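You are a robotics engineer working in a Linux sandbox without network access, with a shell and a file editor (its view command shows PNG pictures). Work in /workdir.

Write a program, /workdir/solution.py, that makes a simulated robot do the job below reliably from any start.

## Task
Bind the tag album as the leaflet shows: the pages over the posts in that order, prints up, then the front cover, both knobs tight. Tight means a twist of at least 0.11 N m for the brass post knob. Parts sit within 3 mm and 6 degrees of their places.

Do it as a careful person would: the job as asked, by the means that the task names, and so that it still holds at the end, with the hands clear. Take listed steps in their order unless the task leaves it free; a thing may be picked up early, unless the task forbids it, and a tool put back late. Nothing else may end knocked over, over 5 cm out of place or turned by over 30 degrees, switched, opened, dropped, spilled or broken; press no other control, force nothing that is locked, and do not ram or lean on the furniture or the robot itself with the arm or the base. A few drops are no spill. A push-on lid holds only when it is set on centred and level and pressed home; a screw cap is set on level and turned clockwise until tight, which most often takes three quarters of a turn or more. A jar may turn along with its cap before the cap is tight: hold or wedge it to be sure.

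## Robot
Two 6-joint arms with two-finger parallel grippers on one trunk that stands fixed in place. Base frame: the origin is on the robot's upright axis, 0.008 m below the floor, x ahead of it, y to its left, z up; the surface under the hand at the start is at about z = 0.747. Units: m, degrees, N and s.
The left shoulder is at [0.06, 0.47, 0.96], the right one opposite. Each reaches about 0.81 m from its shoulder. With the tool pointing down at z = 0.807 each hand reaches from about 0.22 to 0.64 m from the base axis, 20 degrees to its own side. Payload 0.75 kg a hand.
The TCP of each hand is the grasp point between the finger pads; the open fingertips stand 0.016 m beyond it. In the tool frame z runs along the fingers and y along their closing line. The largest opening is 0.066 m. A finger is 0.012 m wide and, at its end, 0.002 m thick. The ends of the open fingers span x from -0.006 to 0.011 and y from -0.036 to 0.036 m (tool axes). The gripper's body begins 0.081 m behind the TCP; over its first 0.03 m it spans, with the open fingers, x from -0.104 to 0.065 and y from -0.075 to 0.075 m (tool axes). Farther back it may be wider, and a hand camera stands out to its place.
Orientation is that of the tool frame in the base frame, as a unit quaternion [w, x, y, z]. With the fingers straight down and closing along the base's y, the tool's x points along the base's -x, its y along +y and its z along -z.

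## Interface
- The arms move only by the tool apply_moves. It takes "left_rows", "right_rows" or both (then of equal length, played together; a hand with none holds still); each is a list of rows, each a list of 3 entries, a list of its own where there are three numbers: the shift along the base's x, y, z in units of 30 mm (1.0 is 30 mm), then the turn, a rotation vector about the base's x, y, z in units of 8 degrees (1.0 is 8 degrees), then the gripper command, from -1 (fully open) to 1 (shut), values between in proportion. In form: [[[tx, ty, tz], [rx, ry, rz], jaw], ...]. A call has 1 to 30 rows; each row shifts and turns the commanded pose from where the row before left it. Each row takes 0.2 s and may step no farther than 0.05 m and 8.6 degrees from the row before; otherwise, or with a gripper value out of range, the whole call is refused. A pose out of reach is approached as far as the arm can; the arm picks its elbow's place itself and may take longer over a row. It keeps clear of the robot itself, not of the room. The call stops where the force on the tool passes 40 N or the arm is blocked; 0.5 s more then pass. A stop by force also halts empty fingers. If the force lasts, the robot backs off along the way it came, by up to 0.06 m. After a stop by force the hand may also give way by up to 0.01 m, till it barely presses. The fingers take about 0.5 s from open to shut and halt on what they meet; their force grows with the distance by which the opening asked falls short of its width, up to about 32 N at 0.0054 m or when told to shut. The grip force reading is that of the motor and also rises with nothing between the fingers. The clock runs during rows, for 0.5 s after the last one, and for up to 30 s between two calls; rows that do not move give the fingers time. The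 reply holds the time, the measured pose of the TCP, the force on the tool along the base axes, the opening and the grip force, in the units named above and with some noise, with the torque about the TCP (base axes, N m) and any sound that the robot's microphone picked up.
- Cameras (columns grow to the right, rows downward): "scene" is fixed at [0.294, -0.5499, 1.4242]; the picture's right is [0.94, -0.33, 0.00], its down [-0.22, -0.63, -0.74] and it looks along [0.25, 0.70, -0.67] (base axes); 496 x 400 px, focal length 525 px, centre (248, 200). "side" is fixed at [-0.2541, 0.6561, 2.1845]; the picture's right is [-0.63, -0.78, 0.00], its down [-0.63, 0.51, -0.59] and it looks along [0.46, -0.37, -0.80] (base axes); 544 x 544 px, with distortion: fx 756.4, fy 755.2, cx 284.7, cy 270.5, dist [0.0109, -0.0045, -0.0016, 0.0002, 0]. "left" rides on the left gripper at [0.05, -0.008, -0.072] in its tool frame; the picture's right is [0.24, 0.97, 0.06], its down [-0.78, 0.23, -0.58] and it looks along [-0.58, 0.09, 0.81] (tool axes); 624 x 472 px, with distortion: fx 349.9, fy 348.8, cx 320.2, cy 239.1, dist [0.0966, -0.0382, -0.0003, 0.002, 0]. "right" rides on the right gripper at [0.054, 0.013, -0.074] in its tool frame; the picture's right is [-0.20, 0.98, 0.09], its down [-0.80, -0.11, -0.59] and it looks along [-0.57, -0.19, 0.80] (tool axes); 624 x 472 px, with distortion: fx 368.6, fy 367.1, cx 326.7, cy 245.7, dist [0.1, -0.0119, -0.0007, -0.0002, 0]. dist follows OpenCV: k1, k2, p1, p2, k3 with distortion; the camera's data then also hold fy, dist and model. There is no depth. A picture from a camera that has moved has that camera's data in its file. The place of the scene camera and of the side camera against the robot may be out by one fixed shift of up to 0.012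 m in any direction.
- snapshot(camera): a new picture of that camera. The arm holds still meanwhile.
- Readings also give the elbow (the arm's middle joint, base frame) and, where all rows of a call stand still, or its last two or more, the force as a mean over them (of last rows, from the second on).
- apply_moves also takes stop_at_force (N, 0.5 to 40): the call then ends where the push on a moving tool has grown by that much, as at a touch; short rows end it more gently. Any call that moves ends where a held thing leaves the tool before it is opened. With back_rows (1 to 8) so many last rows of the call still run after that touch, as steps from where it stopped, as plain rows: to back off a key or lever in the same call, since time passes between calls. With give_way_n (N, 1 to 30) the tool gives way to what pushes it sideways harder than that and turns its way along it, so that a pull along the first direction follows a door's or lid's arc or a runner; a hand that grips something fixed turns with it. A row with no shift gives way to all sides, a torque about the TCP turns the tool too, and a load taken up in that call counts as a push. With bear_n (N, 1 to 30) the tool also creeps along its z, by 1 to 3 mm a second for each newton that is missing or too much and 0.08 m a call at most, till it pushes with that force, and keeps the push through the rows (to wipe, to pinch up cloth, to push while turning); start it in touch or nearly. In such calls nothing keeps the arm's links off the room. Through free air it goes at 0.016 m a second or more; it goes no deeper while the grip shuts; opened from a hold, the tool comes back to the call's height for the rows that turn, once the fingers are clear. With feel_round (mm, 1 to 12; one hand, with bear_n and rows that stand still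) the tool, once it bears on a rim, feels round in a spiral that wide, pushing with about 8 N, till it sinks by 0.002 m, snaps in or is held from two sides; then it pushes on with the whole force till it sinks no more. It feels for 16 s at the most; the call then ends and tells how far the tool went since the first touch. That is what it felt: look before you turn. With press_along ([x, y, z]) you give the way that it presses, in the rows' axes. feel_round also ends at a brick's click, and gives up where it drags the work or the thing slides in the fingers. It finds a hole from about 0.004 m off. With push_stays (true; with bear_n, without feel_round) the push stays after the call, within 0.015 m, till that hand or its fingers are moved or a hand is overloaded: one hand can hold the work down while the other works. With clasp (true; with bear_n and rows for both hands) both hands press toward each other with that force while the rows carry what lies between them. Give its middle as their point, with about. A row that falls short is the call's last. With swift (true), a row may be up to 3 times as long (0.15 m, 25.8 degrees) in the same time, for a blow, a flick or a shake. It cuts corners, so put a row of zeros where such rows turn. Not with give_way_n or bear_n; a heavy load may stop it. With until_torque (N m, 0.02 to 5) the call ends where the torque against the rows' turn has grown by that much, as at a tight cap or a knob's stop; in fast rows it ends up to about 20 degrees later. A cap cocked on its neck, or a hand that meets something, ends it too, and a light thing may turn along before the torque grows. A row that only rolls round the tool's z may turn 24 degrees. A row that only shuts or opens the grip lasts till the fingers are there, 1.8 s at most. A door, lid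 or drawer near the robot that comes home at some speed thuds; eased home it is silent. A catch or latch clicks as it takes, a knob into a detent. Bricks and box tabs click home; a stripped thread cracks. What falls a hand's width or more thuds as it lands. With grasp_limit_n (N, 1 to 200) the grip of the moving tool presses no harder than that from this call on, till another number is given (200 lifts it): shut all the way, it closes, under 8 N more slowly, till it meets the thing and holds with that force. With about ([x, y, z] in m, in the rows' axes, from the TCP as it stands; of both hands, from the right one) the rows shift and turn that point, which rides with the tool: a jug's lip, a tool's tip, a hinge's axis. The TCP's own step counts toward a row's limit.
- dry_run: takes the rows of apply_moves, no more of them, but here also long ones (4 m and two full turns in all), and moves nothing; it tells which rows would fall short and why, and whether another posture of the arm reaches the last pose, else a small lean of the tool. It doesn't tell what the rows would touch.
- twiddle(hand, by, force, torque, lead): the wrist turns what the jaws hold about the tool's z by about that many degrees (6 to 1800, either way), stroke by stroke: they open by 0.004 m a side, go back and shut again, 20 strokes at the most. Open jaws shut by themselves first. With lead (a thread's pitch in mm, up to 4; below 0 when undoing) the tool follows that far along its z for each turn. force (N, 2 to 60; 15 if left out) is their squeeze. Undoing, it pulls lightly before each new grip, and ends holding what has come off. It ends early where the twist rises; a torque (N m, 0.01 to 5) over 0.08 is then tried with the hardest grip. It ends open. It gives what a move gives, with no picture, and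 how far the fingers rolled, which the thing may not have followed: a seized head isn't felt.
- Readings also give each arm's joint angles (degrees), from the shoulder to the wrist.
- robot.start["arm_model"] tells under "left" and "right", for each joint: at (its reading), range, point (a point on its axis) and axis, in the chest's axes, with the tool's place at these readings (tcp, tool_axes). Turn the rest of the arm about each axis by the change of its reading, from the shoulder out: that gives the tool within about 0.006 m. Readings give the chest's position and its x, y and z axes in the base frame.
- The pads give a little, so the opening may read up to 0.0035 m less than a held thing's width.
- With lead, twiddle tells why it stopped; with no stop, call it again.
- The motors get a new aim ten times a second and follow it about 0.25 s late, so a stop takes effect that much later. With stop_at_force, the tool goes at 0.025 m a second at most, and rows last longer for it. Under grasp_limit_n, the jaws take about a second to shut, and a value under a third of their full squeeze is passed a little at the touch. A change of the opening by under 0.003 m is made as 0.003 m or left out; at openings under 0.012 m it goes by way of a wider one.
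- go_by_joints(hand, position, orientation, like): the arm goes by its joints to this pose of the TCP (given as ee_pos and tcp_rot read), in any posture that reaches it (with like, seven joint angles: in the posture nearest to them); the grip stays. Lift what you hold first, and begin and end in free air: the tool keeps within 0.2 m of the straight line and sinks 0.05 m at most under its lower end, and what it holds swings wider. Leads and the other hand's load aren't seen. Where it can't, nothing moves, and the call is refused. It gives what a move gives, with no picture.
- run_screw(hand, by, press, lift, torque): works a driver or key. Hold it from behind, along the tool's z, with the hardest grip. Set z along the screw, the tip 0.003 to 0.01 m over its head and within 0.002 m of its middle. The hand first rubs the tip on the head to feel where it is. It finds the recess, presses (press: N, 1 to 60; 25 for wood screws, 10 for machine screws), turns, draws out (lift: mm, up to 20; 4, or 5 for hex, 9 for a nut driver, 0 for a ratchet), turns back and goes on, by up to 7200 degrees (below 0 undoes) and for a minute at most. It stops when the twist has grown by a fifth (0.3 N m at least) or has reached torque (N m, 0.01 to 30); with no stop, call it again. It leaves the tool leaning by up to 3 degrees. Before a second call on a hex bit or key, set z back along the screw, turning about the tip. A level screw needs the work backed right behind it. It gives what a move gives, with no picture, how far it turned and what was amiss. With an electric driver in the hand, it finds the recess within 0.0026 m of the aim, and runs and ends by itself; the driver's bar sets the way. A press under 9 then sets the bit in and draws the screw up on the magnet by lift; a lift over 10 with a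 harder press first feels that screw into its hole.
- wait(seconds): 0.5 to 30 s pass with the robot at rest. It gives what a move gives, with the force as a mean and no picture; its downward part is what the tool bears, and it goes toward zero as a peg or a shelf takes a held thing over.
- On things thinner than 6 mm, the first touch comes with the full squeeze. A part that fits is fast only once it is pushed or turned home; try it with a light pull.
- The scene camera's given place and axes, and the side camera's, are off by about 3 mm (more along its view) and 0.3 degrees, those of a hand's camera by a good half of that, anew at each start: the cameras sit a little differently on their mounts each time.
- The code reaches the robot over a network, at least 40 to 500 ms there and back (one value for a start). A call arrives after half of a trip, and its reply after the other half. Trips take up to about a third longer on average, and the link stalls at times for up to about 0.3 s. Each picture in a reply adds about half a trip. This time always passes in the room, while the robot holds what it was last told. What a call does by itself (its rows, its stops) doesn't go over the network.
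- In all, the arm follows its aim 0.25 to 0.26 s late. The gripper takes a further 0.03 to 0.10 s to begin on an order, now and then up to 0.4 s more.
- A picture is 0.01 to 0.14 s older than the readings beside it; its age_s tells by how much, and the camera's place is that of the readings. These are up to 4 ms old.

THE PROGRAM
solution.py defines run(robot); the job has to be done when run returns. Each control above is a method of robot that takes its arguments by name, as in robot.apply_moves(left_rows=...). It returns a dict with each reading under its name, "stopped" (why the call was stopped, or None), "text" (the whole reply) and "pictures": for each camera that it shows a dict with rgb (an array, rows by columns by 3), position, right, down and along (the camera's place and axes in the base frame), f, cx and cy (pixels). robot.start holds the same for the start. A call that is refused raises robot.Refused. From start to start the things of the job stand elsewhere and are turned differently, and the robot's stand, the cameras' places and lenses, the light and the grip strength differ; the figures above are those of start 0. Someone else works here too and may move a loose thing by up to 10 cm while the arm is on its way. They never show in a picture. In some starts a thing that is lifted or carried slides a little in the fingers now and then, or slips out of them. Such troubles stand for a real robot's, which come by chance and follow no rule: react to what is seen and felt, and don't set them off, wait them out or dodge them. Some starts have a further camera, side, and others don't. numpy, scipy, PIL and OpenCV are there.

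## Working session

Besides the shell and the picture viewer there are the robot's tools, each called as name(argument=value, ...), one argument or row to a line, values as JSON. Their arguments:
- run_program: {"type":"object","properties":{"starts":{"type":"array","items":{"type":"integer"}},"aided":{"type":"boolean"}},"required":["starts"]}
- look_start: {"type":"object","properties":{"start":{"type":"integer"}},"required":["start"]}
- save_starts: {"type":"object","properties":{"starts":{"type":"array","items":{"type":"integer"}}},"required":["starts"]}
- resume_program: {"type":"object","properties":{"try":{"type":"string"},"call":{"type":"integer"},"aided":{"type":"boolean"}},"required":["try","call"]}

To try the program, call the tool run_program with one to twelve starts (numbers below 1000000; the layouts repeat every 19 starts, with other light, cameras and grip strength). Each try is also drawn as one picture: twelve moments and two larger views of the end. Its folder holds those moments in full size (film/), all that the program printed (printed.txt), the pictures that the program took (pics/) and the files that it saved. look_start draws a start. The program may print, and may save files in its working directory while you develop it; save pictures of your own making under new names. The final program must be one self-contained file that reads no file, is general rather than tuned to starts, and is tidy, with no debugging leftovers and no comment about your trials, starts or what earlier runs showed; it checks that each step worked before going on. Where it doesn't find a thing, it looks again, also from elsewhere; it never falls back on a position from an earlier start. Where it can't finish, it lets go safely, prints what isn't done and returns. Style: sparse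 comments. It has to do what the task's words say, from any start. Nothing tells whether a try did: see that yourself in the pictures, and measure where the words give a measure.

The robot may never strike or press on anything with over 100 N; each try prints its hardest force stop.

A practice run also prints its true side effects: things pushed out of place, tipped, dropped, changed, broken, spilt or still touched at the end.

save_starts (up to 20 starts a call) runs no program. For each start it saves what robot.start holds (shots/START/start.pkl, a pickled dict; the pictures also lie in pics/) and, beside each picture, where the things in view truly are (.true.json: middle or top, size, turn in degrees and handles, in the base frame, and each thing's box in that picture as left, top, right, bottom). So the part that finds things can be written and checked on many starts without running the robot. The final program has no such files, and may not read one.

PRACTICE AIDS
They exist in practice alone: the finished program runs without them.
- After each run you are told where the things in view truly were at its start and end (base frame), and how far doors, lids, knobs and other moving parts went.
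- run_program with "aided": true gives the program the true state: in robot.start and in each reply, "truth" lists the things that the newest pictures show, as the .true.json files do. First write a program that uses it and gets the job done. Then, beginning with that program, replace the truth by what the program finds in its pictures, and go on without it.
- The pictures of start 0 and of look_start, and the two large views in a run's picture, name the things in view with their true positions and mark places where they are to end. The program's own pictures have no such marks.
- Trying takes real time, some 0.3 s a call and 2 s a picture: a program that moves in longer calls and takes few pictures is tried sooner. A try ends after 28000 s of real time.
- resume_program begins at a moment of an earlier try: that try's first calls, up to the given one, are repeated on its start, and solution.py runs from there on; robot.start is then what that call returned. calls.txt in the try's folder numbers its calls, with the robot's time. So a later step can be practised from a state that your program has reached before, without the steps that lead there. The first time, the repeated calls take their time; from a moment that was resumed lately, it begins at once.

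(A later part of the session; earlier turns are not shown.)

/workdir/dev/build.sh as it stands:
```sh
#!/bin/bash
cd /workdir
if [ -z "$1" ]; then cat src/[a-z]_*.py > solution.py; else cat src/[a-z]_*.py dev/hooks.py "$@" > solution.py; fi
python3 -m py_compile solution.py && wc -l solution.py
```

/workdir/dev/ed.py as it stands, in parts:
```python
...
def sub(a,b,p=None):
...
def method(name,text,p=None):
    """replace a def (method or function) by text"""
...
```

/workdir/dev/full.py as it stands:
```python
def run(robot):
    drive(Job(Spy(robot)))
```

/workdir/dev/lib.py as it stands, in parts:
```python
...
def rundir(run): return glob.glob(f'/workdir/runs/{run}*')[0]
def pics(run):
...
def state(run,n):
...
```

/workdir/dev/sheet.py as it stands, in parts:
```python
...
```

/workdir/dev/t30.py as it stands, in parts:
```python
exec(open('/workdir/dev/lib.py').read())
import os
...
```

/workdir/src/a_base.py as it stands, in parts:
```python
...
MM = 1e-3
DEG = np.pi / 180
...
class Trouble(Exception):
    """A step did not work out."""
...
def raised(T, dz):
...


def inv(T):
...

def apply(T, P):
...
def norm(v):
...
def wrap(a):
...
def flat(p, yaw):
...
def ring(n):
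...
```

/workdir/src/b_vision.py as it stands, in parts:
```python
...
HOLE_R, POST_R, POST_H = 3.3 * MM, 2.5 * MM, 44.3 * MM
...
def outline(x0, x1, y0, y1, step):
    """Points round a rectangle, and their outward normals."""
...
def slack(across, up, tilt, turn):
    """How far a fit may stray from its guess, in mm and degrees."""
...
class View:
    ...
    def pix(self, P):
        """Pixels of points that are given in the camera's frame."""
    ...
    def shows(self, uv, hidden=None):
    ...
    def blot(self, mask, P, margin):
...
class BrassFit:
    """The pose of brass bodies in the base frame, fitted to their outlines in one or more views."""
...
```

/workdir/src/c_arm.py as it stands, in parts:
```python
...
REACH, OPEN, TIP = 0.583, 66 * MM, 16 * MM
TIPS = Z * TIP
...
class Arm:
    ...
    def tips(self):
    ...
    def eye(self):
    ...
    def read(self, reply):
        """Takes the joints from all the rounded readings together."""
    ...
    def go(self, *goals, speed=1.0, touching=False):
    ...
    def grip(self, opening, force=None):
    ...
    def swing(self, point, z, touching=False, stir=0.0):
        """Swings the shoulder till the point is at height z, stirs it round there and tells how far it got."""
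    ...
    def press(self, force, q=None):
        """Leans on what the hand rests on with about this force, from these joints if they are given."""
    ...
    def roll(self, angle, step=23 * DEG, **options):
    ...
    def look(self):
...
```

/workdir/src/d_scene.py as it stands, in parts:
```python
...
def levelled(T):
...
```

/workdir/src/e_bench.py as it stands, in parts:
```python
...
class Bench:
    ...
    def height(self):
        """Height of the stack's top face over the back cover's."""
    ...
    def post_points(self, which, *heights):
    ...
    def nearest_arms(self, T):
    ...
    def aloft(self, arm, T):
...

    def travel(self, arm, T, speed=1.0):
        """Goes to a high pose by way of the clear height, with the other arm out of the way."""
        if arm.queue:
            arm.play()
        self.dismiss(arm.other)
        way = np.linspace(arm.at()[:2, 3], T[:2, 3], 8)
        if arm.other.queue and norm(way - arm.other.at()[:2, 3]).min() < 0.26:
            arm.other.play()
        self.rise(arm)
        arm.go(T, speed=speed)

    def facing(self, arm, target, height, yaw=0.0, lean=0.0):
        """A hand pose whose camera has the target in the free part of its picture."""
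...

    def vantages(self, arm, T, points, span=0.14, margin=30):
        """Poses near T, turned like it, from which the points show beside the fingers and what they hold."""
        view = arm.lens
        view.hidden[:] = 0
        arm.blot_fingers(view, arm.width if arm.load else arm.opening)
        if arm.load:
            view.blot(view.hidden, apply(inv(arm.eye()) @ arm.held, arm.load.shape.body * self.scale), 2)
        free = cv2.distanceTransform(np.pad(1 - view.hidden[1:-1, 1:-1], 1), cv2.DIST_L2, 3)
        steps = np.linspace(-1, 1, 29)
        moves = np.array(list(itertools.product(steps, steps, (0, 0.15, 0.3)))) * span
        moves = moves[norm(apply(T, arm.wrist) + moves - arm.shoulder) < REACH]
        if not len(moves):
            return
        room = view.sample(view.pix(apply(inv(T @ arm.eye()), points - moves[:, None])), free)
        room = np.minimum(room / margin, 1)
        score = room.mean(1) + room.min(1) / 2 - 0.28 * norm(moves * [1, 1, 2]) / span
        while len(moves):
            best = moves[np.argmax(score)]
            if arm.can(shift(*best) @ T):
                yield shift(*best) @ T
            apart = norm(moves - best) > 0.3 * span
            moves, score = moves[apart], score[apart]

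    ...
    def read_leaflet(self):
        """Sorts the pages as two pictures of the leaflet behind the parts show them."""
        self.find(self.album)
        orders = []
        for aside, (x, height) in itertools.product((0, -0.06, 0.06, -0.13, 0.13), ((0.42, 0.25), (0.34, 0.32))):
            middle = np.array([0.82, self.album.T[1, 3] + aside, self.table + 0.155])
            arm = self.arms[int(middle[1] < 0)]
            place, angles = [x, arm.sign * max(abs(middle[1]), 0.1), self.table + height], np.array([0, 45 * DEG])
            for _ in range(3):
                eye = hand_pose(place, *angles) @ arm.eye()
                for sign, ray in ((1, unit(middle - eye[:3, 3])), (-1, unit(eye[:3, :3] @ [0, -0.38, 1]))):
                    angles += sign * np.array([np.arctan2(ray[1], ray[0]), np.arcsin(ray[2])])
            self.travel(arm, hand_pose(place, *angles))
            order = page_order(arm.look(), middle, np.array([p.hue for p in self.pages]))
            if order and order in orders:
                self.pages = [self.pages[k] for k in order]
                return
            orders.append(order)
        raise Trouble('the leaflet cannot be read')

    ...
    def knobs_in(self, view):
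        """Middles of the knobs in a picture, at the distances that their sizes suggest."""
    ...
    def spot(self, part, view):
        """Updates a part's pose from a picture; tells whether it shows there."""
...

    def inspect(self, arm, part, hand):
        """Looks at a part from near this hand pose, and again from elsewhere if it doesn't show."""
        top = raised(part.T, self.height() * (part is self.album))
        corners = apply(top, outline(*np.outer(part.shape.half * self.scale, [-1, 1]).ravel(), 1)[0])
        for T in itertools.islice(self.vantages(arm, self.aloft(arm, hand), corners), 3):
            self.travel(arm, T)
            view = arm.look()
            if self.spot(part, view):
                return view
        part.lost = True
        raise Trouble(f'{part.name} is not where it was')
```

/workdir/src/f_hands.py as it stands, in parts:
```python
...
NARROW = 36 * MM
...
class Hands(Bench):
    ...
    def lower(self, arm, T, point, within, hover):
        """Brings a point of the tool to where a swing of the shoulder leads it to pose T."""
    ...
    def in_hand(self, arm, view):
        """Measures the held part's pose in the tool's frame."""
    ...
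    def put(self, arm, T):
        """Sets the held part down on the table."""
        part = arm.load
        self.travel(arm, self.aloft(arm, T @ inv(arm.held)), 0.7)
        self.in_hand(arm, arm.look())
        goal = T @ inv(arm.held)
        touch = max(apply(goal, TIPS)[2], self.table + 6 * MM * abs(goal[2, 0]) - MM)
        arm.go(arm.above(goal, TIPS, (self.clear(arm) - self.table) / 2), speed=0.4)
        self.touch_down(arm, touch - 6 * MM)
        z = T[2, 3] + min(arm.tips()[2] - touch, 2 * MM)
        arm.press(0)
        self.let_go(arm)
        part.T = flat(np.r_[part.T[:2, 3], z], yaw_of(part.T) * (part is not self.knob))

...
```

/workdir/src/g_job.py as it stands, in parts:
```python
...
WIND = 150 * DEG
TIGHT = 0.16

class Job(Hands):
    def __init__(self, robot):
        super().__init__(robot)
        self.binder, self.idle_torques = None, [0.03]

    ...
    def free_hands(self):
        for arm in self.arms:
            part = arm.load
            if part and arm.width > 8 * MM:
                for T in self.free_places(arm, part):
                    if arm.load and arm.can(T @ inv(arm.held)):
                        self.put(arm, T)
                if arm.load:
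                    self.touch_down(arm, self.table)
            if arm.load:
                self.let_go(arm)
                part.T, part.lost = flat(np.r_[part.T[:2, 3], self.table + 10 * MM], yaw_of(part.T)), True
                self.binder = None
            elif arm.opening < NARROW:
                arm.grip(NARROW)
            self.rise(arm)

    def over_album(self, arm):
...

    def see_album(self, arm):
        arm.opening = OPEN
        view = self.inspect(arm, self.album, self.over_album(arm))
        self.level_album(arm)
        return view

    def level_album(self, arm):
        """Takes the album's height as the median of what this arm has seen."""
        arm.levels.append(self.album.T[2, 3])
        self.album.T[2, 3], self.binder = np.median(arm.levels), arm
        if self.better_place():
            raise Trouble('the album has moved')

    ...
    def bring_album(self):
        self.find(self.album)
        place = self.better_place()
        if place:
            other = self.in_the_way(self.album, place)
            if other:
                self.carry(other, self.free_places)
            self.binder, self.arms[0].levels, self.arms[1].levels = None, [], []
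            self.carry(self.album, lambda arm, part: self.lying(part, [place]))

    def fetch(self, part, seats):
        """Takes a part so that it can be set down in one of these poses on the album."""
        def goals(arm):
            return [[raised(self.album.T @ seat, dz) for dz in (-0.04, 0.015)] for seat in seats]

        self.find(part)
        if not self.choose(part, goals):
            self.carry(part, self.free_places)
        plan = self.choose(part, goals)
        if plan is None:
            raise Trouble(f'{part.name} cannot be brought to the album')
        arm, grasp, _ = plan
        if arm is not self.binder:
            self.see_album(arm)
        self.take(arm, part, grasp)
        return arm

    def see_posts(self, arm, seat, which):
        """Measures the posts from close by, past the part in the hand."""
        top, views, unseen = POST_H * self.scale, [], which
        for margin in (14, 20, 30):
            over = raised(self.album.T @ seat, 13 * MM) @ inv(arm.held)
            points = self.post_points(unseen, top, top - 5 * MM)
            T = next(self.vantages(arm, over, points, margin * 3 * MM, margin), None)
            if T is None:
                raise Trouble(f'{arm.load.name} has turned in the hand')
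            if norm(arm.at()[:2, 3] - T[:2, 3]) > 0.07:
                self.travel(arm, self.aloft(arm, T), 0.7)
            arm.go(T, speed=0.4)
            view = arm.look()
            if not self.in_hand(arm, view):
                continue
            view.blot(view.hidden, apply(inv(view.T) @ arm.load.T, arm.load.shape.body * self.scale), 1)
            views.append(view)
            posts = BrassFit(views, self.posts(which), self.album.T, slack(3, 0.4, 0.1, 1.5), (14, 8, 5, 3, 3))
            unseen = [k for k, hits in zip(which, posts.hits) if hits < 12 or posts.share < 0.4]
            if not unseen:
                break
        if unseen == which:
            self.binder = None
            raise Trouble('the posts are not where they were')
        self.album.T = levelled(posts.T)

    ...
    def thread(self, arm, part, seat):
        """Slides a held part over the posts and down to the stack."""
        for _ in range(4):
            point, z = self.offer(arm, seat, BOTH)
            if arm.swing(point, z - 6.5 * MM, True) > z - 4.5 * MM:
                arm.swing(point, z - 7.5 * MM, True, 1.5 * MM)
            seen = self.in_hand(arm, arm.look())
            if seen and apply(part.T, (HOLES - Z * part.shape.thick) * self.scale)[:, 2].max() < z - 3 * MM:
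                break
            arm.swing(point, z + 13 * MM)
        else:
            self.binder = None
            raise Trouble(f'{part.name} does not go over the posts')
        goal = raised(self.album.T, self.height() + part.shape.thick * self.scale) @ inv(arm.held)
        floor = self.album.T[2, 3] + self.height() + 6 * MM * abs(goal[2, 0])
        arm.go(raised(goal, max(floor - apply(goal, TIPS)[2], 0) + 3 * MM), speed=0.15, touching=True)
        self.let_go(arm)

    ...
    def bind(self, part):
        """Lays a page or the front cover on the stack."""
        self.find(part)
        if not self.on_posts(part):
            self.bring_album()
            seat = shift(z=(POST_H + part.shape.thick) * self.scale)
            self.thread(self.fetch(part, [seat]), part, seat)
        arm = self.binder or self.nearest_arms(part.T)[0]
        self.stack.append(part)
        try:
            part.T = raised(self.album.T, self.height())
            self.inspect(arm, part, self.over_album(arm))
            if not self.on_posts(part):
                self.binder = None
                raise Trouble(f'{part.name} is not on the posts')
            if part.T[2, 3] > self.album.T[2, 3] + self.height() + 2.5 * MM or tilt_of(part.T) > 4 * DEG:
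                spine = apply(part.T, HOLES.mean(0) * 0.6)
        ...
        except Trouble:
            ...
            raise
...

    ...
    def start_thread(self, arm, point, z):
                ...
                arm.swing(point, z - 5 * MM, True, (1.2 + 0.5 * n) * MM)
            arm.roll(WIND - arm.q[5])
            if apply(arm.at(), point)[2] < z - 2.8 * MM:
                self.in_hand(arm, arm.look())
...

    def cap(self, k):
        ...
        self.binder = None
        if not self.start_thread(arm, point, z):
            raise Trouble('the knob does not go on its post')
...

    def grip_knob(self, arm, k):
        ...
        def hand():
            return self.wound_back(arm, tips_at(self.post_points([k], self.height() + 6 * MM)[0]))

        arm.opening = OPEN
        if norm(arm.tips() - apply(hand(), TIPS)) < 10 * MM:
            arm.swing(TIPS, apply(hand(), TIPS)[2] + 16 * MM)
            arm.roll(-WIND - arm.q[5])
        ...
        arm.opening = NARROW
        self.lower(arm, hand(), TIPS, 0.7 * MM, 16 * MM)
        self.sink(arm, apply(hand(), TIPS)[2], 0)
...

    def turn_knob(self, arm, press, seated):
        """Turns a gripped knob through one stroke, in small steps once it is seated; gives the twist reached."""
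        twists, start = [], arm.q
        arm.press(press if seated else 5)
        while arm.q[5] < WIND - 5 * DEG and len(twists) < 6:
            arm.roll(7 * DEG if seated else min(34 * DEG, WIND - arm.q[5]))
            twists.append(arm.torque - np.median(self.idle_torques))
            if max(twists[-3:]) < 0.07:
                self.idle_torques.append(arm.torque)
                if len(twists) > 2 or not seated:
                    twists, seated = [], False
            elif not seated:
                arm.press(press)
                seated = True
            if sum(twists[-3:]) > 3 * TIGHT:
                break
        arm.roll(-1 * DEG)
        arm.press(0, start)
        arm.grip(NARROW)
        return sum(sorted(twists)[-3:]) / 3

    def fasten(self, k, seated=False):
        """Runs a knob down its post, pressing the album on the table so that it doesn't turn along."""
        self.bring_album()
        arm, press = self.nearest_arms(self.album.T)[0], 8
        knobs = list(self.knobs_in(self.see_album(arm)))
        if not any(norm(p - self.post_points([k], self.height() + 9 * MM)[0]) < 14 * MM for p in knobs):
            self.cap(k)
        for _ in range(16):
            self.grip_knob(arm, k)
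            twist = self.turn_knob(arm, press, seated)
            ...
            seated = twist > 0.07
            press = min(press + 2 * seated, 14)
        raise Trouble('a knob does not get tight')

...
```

```bash
cd /workdir && awk '($1>=555 && $1<=622) || ($1>=795 && $1<=893)' runs/026_start7/trace.txt | grep -v "aim calls\|swing" | awk '/roll/{printf "%s:%s/%s/%s ", $4,$8,$6,$(NF-1); next} {print substr($0,1,130)}'; echo; awk '($1>=686 && $1<=772)' runs/026_start6/trace.txt | grep -v "aim calls\|swing" | awk '/roll/{printf "%s:%s/%s/%s ", $4,$8,$6,$(NF-1); next} {print substr($0,1,130)}'; grep "spot right the back" runs/026_start6/trace.txt | awk '$1>315' | cut -c1-5,30-70 | tr '\n' ' '
```

```text
110:0.05/-0.35/11.9 116:0.09/-0.14/13.6 150:0.05/0.14/13.7 150:-0.03/-1.16/12.9    560 twist 0.000 idle 0.041 r
-149:-0.02/-1.23/-2.5    563 spot right the back cover [ 284.59 -162.61  737.23] yaw 77.5 tilt 0.0 [([0.288, -0.16, 0.758], 78.0, 0)]
-117:0.16/1.34/8.2 -111:0.15/1.07/13.2 -103:0.13/0.70/15.2 -97:0.18/1.18/12.1 -90:0.11/1.07/11.3 -82:-0.01/0.75/11.9 -83:-0.06/-0.23/12.8 577 twist 0.123 idle 0.041 r
-150:-0.01/-0.25/-3.7    580 spot right the back cover [ 282.1  -172.65  737.15] yaw 59.2 tilt 0.0 [([0.286, -0.17, 0.758], 60.0, 0)]
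-143:0.13/0.88/15.1 -136:0.16/1.27/12.1 -129:0.05/0.53/10.7 -122:0.05/0.59/11.8 -115:0.02/0.48/14.2 -81:0.12/0.96/11.1 -75:0.05/0.83/19.1 -69:0.18/1.44/19.5 -61:0.03/0.62/18.3 -54:0.05/0.55/18.4 -47:0.16/1.30/19.3 -47:0.02/0.22/17.7 600 twist 0.112 idle 0.040 r
-149:0.07/-0.12/-3.5    603 spot right the back cover [ 285.23 -173.94  737.08] yaw 55.0 tilt 0.0 [([0.289, -0.17, 0.758], 55.0, 0)]
-144:0.19/1.02/14.4 -137:0.11/0.81/14.7 -130:0.13/1.14/13.6 -123:0.07/0.82/12.2 -116:0.11/0.59/12.9 -109:0.05/0.61/13.2 -76:0.13/1.63/12.7 -70:0.21/1.18/20.1 -63:0.21/1.56/19.3 -56:0.22/1.28/19.8 -56:0.04/-0.02/19.3 621 twist 0.168 idle 0.041 r
796 twist 0.104 idle 0.034 r
-150:0.06/-0.78/-3.8    799 spot right the back cover [ 296.37 -185.67  738.42] yaw 49.1 tilt 0.0 [([0.3, -0.182, 0.758], 49.0, 0)]
-143:0.19/0.63/16.3 -136:0.20/0.69/14.1 -129:0.11/0.02/13.4 -122:0.19/0.81/13.9 -115:0.13/0.51/11.7 -108:0.11/0.49/13.1 -108:-0.06/-0.32/12.2 814 twist 0.160 idle 0.034 r
-149:0.03/-0.81/-3.7    817 spot right the back cover [ 289.87 -185.22  737.33] yaw 46.4 tilt 0.0 [([0.294, -0.181, 0.758], 46.0, 0)]
-143:0.08/0.49/18.6 -135:0.04/-0.30/15.4 -129:0.11/0.34/16.5 -122:0.11/0.52/16.7 -115:0.12/0.57/14.9 -107:0.12/0.27/15.1 -108:-0.01/-0.63/14.8 833 twist 0.080 idle 0.034 r
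-149:0.06/-0.98/-3.8    836 spot right the back cover False [([0.296, -0.166, 0.758], 63.0, 0)]
   838 spot right the back cover [ 292.39 -169.49  737.24] yaw 62.7 tilt 0.0 [([0.296, -0.166, 0.758], 63.0, 0)]
-145:0.24/1.21/16.5 -137:0.08/0.31/14.3 -130:0.14/0.56/13.2 -123:0.08/0.72/14.8 -116:0.06/0.12/13.5 -109:0.11/0.35/16.7 -109:-0.01/-0.67/14.0 852 twist 0.128 idle 0.034 r
-150:-0.03/-0.70/-2.8    855 spot right the back cover [ 287.42 -171.62  737.24] yaw 61.9 tilt 0.0 [([0.291, -0.168, 0.758], 62.0, 0)]
-143:0.06/-0.01/17.4 -136:0.06/-0.01/16.3 -129:0.08/0.12/17.9 -95:0.09/0.26/17.7 -62:0.07/0.63/16.2 -27:0.07/0.17/15.8 6:0.07/0.57/17.0 40:0.19/1.13/18.6 46:0.24/0.67/24.0 52:0.29/1.12/24.5 52:0.12/-0.12/24.0 873 twist 0.202 idle 0.037 r
   876 spot right the back cover [ 287.44 -152.88  736.92] yaw 67.6 tilt 0.0 [([0.292, -0.15, 0.758], 67.0, 0)]
   879 spot right the back cover [ 288.32 -152.82  737.1 ] yaw 67.6 tilt 0.0 [([0.292, -0.15, 0.758], 67.0, 0)]
-143:0.03/0.25/13.9 -136:0.13/0.25/11.4 -130:0.15/0.80/10.9 -123:0.21/1.22/8.6 -116:0.17/0.81/8.9 -109:0.21/1.20/10.5 -108:0.14/-0.39/9.7 893 twist 0.162 idle 0.037 r

   687 twist 0.000 idle 0.011 r
-150:-0.00/-0.79/-3.0    690 spot right the back cover [ 216.99 -155.37  748.84] yaw 159.2 tilt 0.0 [([0.218, -0.157, 0.769], 158.0, 0)]
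-116:0.05/0.35/9.5 -83:0.08/0.65/9.2 -49:0.12/0.86/6.3 -42:-0.00/-0.07/13.5 -35:0.17/0.13/11.0 -29:0.22/0.74/11.6 -22:0.12/0.57/10.7 -14:0.01/0.30/8.9 -14:-0.06/-0.87/11.1 706 twist 0.157 idle 0.012 r
-150:-0.03/-0.91/-2.7    709 spot right the back cover [ 217.27 -155.69  748.94] yaw 158.8 tilt 0.0 [([0.218, -0.157, 0.769], 157.0, 0)]
-145:0.06/0.28/15.8 -138:0.04/0.04/14.6 -131:0.11/0.36/13.8 -125:0.23/0.88/12.7 -118:0.28/1.56/11.6 -118:0.12/0.48/12.5 726 twist 0.194 idle 0.014 r
   729 spot right the back cover [ 217.66 -155.07  748.84] yaw 159.8 tilt 0.0 [([0.219, -0.157, 0.769], 158.0, 0)]
   731 spot right the back cover [ 218.02 -155.1   748.81] yaw 159.9 tilt 0.0 [([0.219, -0.157, 0.769], 158.0, 0)]
-144:0.08/0.67/19.2 -137:0.08/0.78/17.5 -130:0.14/0.83/17.7 -123:0.17/1.13/14.6 -116:0.10/0.82/14.3 -108:-0.01/0.23/12.4 -108:-0.10/-0.98/10.6 745 twist 0.123 idle 0.014 r
-149:-0.05/-0.69/-3.3    748 spot right the back cover [ 218.93 -158.13  748.61] yaw 160.4 tilt 0.0 [([0.219, -0.16, 0.769], 159.0, 0)]
-144:0.11/0.76/16.2 -136:0.02/0.27/14.4 -129:0.04/0.27/12.2 -122:0.02/0.30/13.7 -89:0.03/0.84/11.4 -54:0.01/0.34/13.6 -20:-0.04/0.15/13.8 14:0.00/-0.11/12.1 48:0.06/0.16/11.1 81:0.14/0.57/12.4 88:0.19/0.37/19.2 95:0.17/0.55/20.2 101:0.38/1.17/18.8 101:0.18/-0.05/21.9 770 twist 0.231 idle 0.014 r
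772 DONE
   31ver [307.89  -1.22 748.29] yaw -90.4 tilt    32ver [307.71  -1.11 748.02] yaw -90.5 tilt    33ver [ 283.83 -151.81  748.69] yaw -90.0 t    36ver [ 278.56 -148.64  749.4 ] yaw -96.5 t    38ver [ 278.59 -149.    749.44] yaw -98.4 t    40ver [ 277.21 -151.01  749.52] yaw -99.7 t    42ver [ 275.59 -151.69  749.28] yaw -100.3     45ver [ 273.73 -152.    749.42] yaw -101.7     46ver [ 272.12 -153.75  749.53] yaw -102.7     49ver [ 272.61 -153.21  749.22] yaw -103.5     50ver [ 271.98 -154.07  748.16] yaw -105.4     54ver [ 216.45 -154.31  749.15] yaw 162.7 t    56ver [ 216.63 -154.    749.61] yaw 161.2 t    58ver [ 216.34 -155.39  748.97] yaw 160.2 t    60ver [ 216.67 -156.26  749.05] yaw 159.4 t    62ver [ 217.71 -156.65  749.08] yaw 158.9 t    64ver [ 217.39 -156.99  748.93] yaw 158.5 t    66ver [ 217.98 -156.47  749.14] yaw 157.5 t    69ver [ 216.99 -155.37  748.84] yaw 159.2 t    70ver [ 217.27 -155.69  748.94] yaw 158.8 t    72ver [ 217.66 -155.07  748.84] yaw 159.8 t    73ver [ 218.02 -155.1   748.81] yaw 159.9 t    74ver [ 218.93 -158.13  748.61] yaw 160.4 t 
```

```bash
cd /workdir && cat > dev/kn.py <<'E'
exec(open('/workdir/dev/lib.py').read())
import re
run=sys.argv[1]; lo=int(sys.argv[2]) if len(sys.argv)>2 else 0; job=state(run,10000)
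A=[e for e in pics(run) if e['truth'] and e['n']>=lo]
R=[]
for l in open(rundir(run)+'/trace.txt'):
    if ' roll q6' in l:
        x=[float(v) for v in re.findall(r'-?\d+\.?\d*',l.replace('q6',''))]; R.append(x)
R=np.array(R); prev=None
for e in A:
    b=[t for t in e['truth'] if 'back' in t['name']]; ks=[t for t in e['truth'] if 'knob' in t['name'] and t['centre'][2]>job.table+.035]
    if not b or not ks: continue
    Tb=flat(b[0]['centre'],b[0]['yaw']*DEG); K={int(apply(inv(Tb),t['centre'])[1]<0):(t['yaw']-b[0]['yaw'],t['centre'][2]-b[0]['centre'][2]) for t in ks}
    if prev:
        r=R[(R[:,0]>prev[0])&(R[:,0]<e['n'])]
        if len(r) and r[-1,1]<-140: r=r[:-1]
        if len(r)>1:
            top=(prev[3]+job.height())*1000; r=r[:-1]
            print(e['n'],'roll %d'%(r[-1,1]+150),'album %d'%(-wrap((b[0]['yaw']-prev[1])*DEG)/DEG),'knobs',{k:int((prev[2][k][0]-K[k][0]+20)%360-20) for k in K if k in prev[2]},'T',' '.join('%d'%(100*t) for t in r[:,3]),'| z',' '.join('%.1f'%z for z in (r[:,6]-top)[[0,len(r)//2,-1]]))
    prev=(e['n'],b[0]['yaw'],K,e['album'][2,3])
E
python3 dev/kn.py 026_start7; python3 dev/kn.py 026_start6;  python3 dev/kn.py 026_start8
```

```text
440 roll 300 album 0 knobs {0: 303} T 7 7 4 7 2 4 -1 4 -1 | z 5.2 4.5 4.1
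459 roll 300 album 0 knobs {0: 301} T 2 6 5 10 6 6 1 0 5 | z 4.1 3.5 3.0
478 roll 300 album 0 knobs {0: 300} T 5 8 7 7 3 7 2 1 3 | z 4.2 3.7 3.4
497 roll 300 album 0 knobs {0: 299} T 7 6 10 1 -1 4 -2 2 7 | z 4.6 4.2 3.6
518 roll 300 album 0 knobs {0: 299} T 7 -1 0 -2 4 -3 -1 4 -2 | z 4.0 3.6 3.2
538 roll 300 album 2 knobs {0: 299} T 1 2 0 4 1 3 7 8 9 | z 3.6 3.0 2.8
563 roll 300 album 6 knobs {0: 280} T 7 4 5 3 4 4 24 20 5 5 9 5 | z 4.0 3.3 0.8
580 roll 68 album 18 knobs {0: 0} T 16 15 13 18 11 -1 | z 4.2 1.9 1.4
603 roll 103 album 4 knobs {0: 81} T 13 16 5 5 2 12 5 18 3 5 16 | z 2.8 1.0 0.5
624 roll 94 album 2 knobs {0: 86} T 19 11 13 7 11 5 13 21 21 22 | z 1.4 0.6 0.4
679 roll 300 album 0 knobs {0: -1, 1: 299} T 3 1 2 9 -2 4 6 8 8 | z 2.6 2.1 1.6
698 roll 300 album 0 knobs {0: 0, 1: 300} T 7 4 2 9 3 -1 3 10 3 | z 3.5 3.0 2.7
718 roll 300 album 0 knobs {0: 1, 1: 300} T 4 5 1 3 0 2 -2 2 2 | z 4.9 4.2 3.8
737 roll 300 album 0 knobs {0: -1, 1: 299} T 2 7 8 0 -1 3 3 0 0 | z 4.4 4.0 3.4
756 roll 300 album 0 knobs {0: 0, 1: 300} T 7 7 0 4 0 2 2 0 -3 | z 3.9 3.4 2.9
776 roll 300 album 0 knobs {0: 0, 1: 300} T 9 7 8 9 5 3 -2 -1 5 | z 3.2 2.8 2.2
799 roll 272 album 0 knobs {0: 0, 1: 249} T 2 1 5 2 3 7 11 4 1 13 12 17 | z 5.3 4.6 1.7
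817 roll 42 album 2 knobs {0: 0, 1: 2} T 19 20 11 19 13 11 | z 3.4 2.4 1.8
836 roll 43 album -17 knobs {0: 0, 1: 42} T 8 4 11 11 12 12 | z 0.6 0.5 0.6
855 roll 41 album 0 knobs {0: 0, 1: 20} T 24 8 14 8 6 11 | z 2.0 0.6 0.5
876 roll 202 album -4 knobs {0: -1, 1: 183} T 6 6 8 9 7 7 7 19 24 28 | z 0.6 -0.1 -0.3
386 roll 300 album 0 knobs {0: 301} T -1 2 -1 0 -1 1 2 -2 -1 | z 5.1 4.5 4.3
408 roll 300 album 0 knobs {0: 299} T -1 3 1 5 0 4 1 -1 -1 | z 4.2 3.9 3.6
429 roll 300 album 2 knobs {0: 298} T -2 0 -1 2 -1 -2 -1 1 6 | z 5.5 4.9 4.5
450 roll 300 album 0 knobs {0: 298} T 3 7 2 3 2 1 -1 1 0 | z 3.9 3.2 3.0
469 roll 300 album 0 knobs {0: 300} T 2 5 3 2 -1 2 0 -1 -2 | z 4.2 3.9 3.5
491 roll 300 album 0 knobs {0: 298} T 3 -2 -1 -1 -2 1 0 -2 0 | z 4.6 4.5 4.0
509 roll 52 album 2 knobs {0: 46} T 13 17 14 19 | z 3.8 3.3 3.2
561 roll 300 album 0 knobs {1: 299, 0: 0} T 0 4 1 1 -2 4 3 4 6 | z 4.1 3.7 3.6
582 roll 300 album 0 knobs {1: 299, 0: 0} T -3 4 -1 0 5 0 1 0 3 | z 3.4 3.1 2.5
604 roll 300 album 0 knobs {1: 300, 0: 0} T 4 1 3 -1 3 4 5 3 1 | z 4.2 3.7 3.1
625 roll 300 album 0 knobs {1: 300, 0: 0} T 5 2 4 3 -3 1 2 4 2 | z 3.8 3.6 2.9
645 roll 300 album 0 knobs {1: 301, 0: 0} T 3 4 2 2 1 1 0 0 4 | z 3.3 2.9 2.3
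668 roll 300 album 0 knobs {1: 298, 0: -1} T -2 4 -2 4 5 4 1 1 -2 | z 5.3 4.9 4.2
690 roll 300 album 0 knobs {1: 299, 0: 1} T 6 -1 -1 2 -1 2 2 5 6 | z 4.8 3.9 3.4
709 roll 136 album 0 knobs {1: 83, 0: -1} T 5 8 12 0 17 22 12 1 | z 4.7 2.2 0.6
729 roll 32 album 0 knobs {1: -1, 0: 0} T 6 4 11 23 28 | z 3.9 1.8 0.9
748 roll 42 album 0 knobs {1: 1, 0: 23} T 8 8 14 17 10 -1 | z 3.6 2.6 0.8
423 roll 300 album 2 knobs {0: 296} T 3 2 -1 1 8 8 2 4 3 | z 3.3 2.9 2.7
443 roll 300 album 0 knobs {0: 299} T 1 3 6 3 1 2 -2 5 4 | z 5.1 4.9 4.6
464 roll 300 album 0 knobs {0: 298} T 3 -4 0 1 3 5 2 5 1 | z 4.7 4.5 4.2
483 roll 300 album 0 knobs {0: 299} T 3 -3 -4 2 -1 -2 2 3 1 | z 4.1 3.8 3.4
502 roll 300 album 0 knobs {0: 299} T 4 5 1 -1 -1 6 3 7 6 | z 3.6 3.3 3.0
521 roll 300 album 0 knobs {0: 300} T 8 2 1 0 2 4 3 7 5 | z 4.1 3.8 3.3
541 roll 169 album 2 knobs {0: 166} T 5 3 6 10 2 8 10 11 14 | z 3.6 3.3 3.0
557 roll 33 album 2 knobs {0: 9} T 10 10 20 18 19 | z 2.3 0.8 0.5
631 roll 300 album 0 knobs {1: 301, 0: 1} T 2 -1 -4 -1 -1 7 5 7 5 | z 3.7 3.6 3.2
653 roll 300 album 0 knobs {1: 300, 0: -1} T -1 1 7 -2 -3 -1 4 2 2 | z 5.0 4.6 4.4
673 roll 300 album 0 knobs {1: 300, 0: 0} T 5 4 3 -2 0 3 9 4 8 | z 4.2 3.8 3.6
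692 roll 300 album 0 knobs {1: 300, 0: 0} T -2 6 2 -1 4 5 3 3 4 | z 5.4 5.1 4.8
712 roll 300 album 0 knobs {1: 301, 0: 0} T 1 -1 0 2 0 -1 -5 0 2 | z 5.5 5.2 4.8
732 roll 300 album 0 knobs {1: 299, 0: 0} T -4 4 5 4 6 3 -3 5 -4 | z 4.3 3.9 3.5
753 roll 204 album 6 knobs {1: 169, 0: 1} T 0 -4 4 0 14 19 14 15 16 21 | z 5.9 5.0 3.6
```

```bash
cd /workdir && awk '($1>=527 && $1<=545)' runs/026_start6/trace.txt | cut -c1-210;  awk '($1>=403 && $1<=422)' runs/026_start7/trace.txt | cut -c1-210; python3 - <<'E'
exec(open('/workdir/dev/lib.py').read())
e=pics('026_start8')[-1]
print([t for t in e['truth'] if 'knob' in t['name']][0])
E
grep -h "start \(True\|False\)" runs/02[1-6]*/trace.txt
```

```text
   527 in_hand True 0.0156 [ 2.67 -0.01  3.34] up [-0.07  0.  ] [ 251.89 -141.47  817.87] yaw -148.5 tilt 0.7 [([0.253, -0.143, 0.812], 47.0, 0), ([0.306, -0.146, 0.792], 50.0, 0)]
   527 posts calls 3 [ 271.7  -153.74  749.45] yaw -105.4 tilt 0.0 (array([39]), 0.81, 0.5) [([0.271, -0.156, 0.769], -106.0, 0)]
   528 aim calls 0 [ 0.5  -0.02  0.05]
   529 swing miss -1.5 z 796.3
   529 aim calls 0 [-0.12  0.07  0.18]
   530 in_hand True 0.0156 [ 2.84 -0.01  3.33] up [-0.07  0.  ] [ 247.07 -126.82  810.42] yaw -148.6 tilt 0.4 [([0.248, -0.129, 0.804], 46.0, 1), ([0.306, -0.146, 0.792], 50.0, 0)]
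   531 swing miss 3.9 z 791.6 True
   532 swing miss 0.2 z 788.9 True 0.0012
   533 roll q6 150 lag 0.24 T -0.03 [ 243.7  -132.56  789.79] 2.2 0.0156
   534 in_hand True 0.0156 [ 2.73 -0.01  3.33] up [-0.07  0.  ] [ 243.71 -129.91  802.64] yaw -88.4 tilt 1.2 [([0.244, -0.132, 0.797], 107.0, 0), ([0.224, -0.191, 0.793], -42.0, 0)]
   534 start True 4 depth 5.1
   535 swing miss -0.4 z 788.4 True
   538 swing miss 2.5 z 809.7
   539 roll q6 -150 lag -0.50 T 0.03 [ 249.74 -126.4   811.68] -3.5 0.0656
   540 spot right the back cover [ 216.45 -154.31  749.15] yaw 162.7 tilt 0.0 [([0.217, -0.156, 0.769], 162.0, 0)]
   543 aim calls 2 [-0.24  0.3  -0.08]
   544 swing miss -0.9 z 790.2 True
   406 in_hand True 0.0165 [ 1.53 -0.01  5.12] up [-0.49  0.  ] [ 254.98 -184.59  807.07] yaw -150.4 tilt 0.6 [([0.259, -0.182, 0.801], 84.0, 1), ([0.433, -0.246, 0.747], 88.0, 0)]
   406 posts calls 3 [ 286.49 -149.55  737.05] yaw 90.6 tilt 0.0 (array([32]), 0.67, 0.2) [([0.29, -0.148, 0.758], 91.0, 0)]
   407 aim calls 0 [-0.2  -0.55 -0.07]
   408 swing miss -1.5 z 785.2
   408 aim calls 0 [-0.07 -0.11 -0.04]
   409 in_hand True 0.0165 [ 1.48 -0.    5.12] up [-0.49  0.  ] [ 255.2 -168.   799.7] yaw -150.1 tilt 0.3 [([0.26, -0.166, 0.793], 84.0, 0), ([0.433, -0.246, 0.747], 88.0, 0)]
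   410 swing miss 2.0 z 778.8 True
   411 roll q6 150 lag 0.42 T -0.02 [ 251.47 -172.44  781.09] 3.3 0.0162
   412 in_hand True 0.0162 [0.56 0.   5.12] up [-0.49 -0.  ] [ 252.08 -171.77  792.07] yaw -90.4 tilt 1.2 [([0.257, -0.169, 0.787], 140.0, 0), ([0.433, -0.246, 0.747], 88.0, 0)]
   414 swing miss 0.9 z 788.1 True
415 holds True
   415 start True 6 depth -2.0
   416 swing miss 0.3 z 778.0 True
   419 swing miss 1.3 z 797.2
   420 roll q6 -150 lag -0.63 T -0.04 [ 256.34 -165.9   799.91] -3.6 0.0661
   421 spot right the back cover [ 284.87 -153.25  736.87] yaw 87.9 tilt 0.0 [([0.289, -0.151, 0.758], 88.0, 0)]
   422 aim calls 0 [-0.1  -0.16 -0.25]
{'name': 'brass post knob', 'centre': [0.308, -0.181, 0.784], 'size': [0.016, 0.016, 0.013], 'yaw': 130.0, 'tilt': 0, 'foot_top_z': [0.778, 0.791]}
   325 start True 3 depth 4.2
   561 start True 3 depth 3.8
   359 start True 3 depth 4.2
   534 start True 4 depth 5.1
   415 start True 6 depth -2.0
   654 start True 3 depth 5.2
   397 start True 3 depth 3.7
   606 start True 3 depth 3.1
```

```bash
cd /workdir && cat > /tmp/e.py <<'E'
exec(open('/workdir/dev/ed.py').read())
sub("itertools.product((0, -0.06, 0.06, -0.13, 0.13), ((0.42, 0.25), (0.34, 0.32)))","itertools.product((0, 0.1, -0.1, 0.05, -0.05, 0.2, -0.2), ((0.34, 0.32), (0.42, 0.25)))")
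method('inspect','''
    def inspect(self, arm, part, hand):
        """Looks at a part from near this hand pose, and again from elsewhere if it doesn't show."""
        top = raised(part.T, self.height() * (part is self.album))
        corners = apply(top, outline(*np.outer(part.shape.half * self.scale, [-1, 1]).ravel(), 1)[0])
        for T in itertools.islice(self.vantages(arm, self.aloft(arm, hand), corners), 3):
            self.travel(arm, T)
            view = arm.look()
            self.blot_load(arm, view)
            if self.spot(part, view):
                return view
        part.lost = True
        raise Trouble(f'{part.name} is not where it was')
''')
sub('''        if arm.load:
            view.blot(view.hidden, apply(inv(arm.eye()) @ arm.held, arm.load.shape.body * self.scale), 2)
        free =''','''        self.blot_load(arm, view)
        free =''')
sub('''    def vantages(self''','''    def blot_load(self, arm, view):
        if arm.load:
            view.blot(view.hidden, apply(inv(arm.eye()) @ arm.held, arm.load.shape.body * self.scale), 2)

    def vantages(self''')
sub("def travel(self, arm, T, speed=1.0):","def travel(self, arm, T):")
sub("arm.go(T, speed=speed)\n\n    def facing","arm.go(T, speed=0.7 if arm.load else 1.0)\n\n    def facing")
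sub("self.travel(arm, self.aloft(arm, T @ inv(arm.held)), 0.7)","self.travel(arm, self.aloft(arm, T @ inv(arm.held)))")
method('see_posts','''
    def see_posts(self, arm, seat, which):
        """Measures the album and then, from close by, its posts, past the part in the hand."""
        self.see_album(arm, raised(self.album.T @ seat, 13 * MM) @ inv(arm.held))
        rims = {k: self.post_points([k], POST_H * self.scale) + ring(8) * 4 * MM for k in which}
        views, unseen = [], which
        for span, k in itertools.product((0.05, 0.09), which):
            if k not in unseen:
                continue
            T = next(self.vantages(arm, raised(self.album.T @ seat, 13 * MM) @ inv(arm.held), rims[k], span, 250 * span), None)
            if T is None:
                raise Trouble(f'{arm.load.name} has turned in the hand')
            arm.go(T, speed=0.5)
            view = arm.look()
            if self.in_hand(arm, view):
                self.blot_load(arm, view)
                views.append(view)
                posts = BrassFit(views, self.posts(which), self.album.T, slack(1.5, 0.4, 0.1, 1.5), (9, 5, 3, 3))
                unseen = [k for k, hits in zip(which, posts.hits) if hits < 14 or posts.share < 0.4
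                          or not any(v.shows(v.pix(apply(inv(v.T), rims[k]))).all() for v in views)]
        if unseen != which:
            self.album.T = levelled(posts.T)
''')
method('see_album','''
    def see_album(self, arm, hand):
        view = self.inspect(arm, self.album, hand)
        self.level_album(arm)
        return view
''')
sub('''        if arm is not self.binder:
            self.see_album(arm)
''','')
sub("self.album.T[2, 3], self.binder = np.median(arm.levels), arm","self.album.T[2, 3] = np.median(arm.levels)")
sub("self.binder, self.idle_torques = None, [0.03]","self.idle_torques = [0.03]")
sub('''True
                self.binder = None
''','True\n')
sub("self.binder, self.arms[0].levels, self.arms[1].levels = None, [], []","self.arms[0].levels, self.arms[1].levels = [], []")
sub('''            self.binder = None
            raise Trouble(f'{part.name} does not go over''','''            raise Trouble(f'{part.name} does not go over''')
sub('''                self.binder = None
                raise Trouble(f'{part.name} is not on''','''                raise Trouble(f'{part.name} is not on''')
sub("        self.binder = None\n        if not self.start_thread","        if not self.start_thread")
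sub("arm = self.binder or self.nearest_arms(part.T)[0]","arm = min(self.arms, key=lambda arm: norm(arm.tips() - part.T[:3, 3]))")
sub('''            arm.roll(WIND - arm.q[5])
            if apply''','''            arm.press(3)
            arm.roll(WIND - arm.q[5])
            if apply''')
sub("self.height() + 6 * MM)[0]))\n\n        arm.opening = OPEN","self.height() + 7.5 * MM)[0]))\n\n        arm.opening = OPEN")
sub("arm.swing(TIPS, apply(hand(), TIPS)[2] + 16 * MM)","arm.swing(TIPS, apply(hand(), TIPS)[2] + 15 * MM)")
sub("self.lower(arm, hand(), TIPS, 0.7 * MM, 16 * MM)","self.lower(arm, hand(), TIPS, 0.7 * MM, 15 * MM)")
method('turn_knob','''
    def turn_knob(self, arm, press, seated):
        """Turns a gripped knob through one stroke, in small steps once it is seated; gives the twist reached.

        Fingers that slip on the knob slide down it, so the stroke ends before they can rub on the cover."""
        twists, start, cover = [], arm.q, self.album.T[2, 3] + self.height()
        arm.press(press if seated else 5)
        while arm.q[5] < WIND - 5 * DEG and len(twists) < 7 and arm.tips()[2] > cover + 2.3 * MM:
            arm.roll(6 * DEG if seated else min(34 * DEG, WIND - arm.q[5]))
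            twists.append(arm.torque - np.median(self.idle_torques))
            if max(twists[-4:]) < 0.07:
                self.idle_torques.append(arm.torque)
                if len(twists) > 3 or not seated:
                    twists, seated = [], False
            elif not seated:
                arm.press(press)
                seated = True
            if sum(twists[-3:]) > 3.6 * TIGHT:
                break
        arm.roll(-1 * DEG)
        arm.press(0, start)
        arm.grip(NARROW)
        return sum(sorted(twists)[-3:]) / 3
''')
sub("TIGHT = 0.16","TIGHT = 0.145")
sub('''        arm, press = self.nearest_arms(self.album.T)[0], 8
        knobs = list(self.knobs_in(self.see_album(arm)))
''','''        arm = self.nearest_arms(self.album.T)[0]
        arm.opening = OPEN
        knobs = list(self.knobs_in(self.see_album(arm, self.over_album(arm))))
''')
sub("        for _ in range(16):\n","        for press in (7, 6, 8.5) * 6:\n")
sub("            press = min(press + 2 * seated, 14)\n","")
E
python3 /tmp/e.py; grep -n binder src/*.py; dev/build.sh dev/full.py
```

```text
1774 solution.py
```

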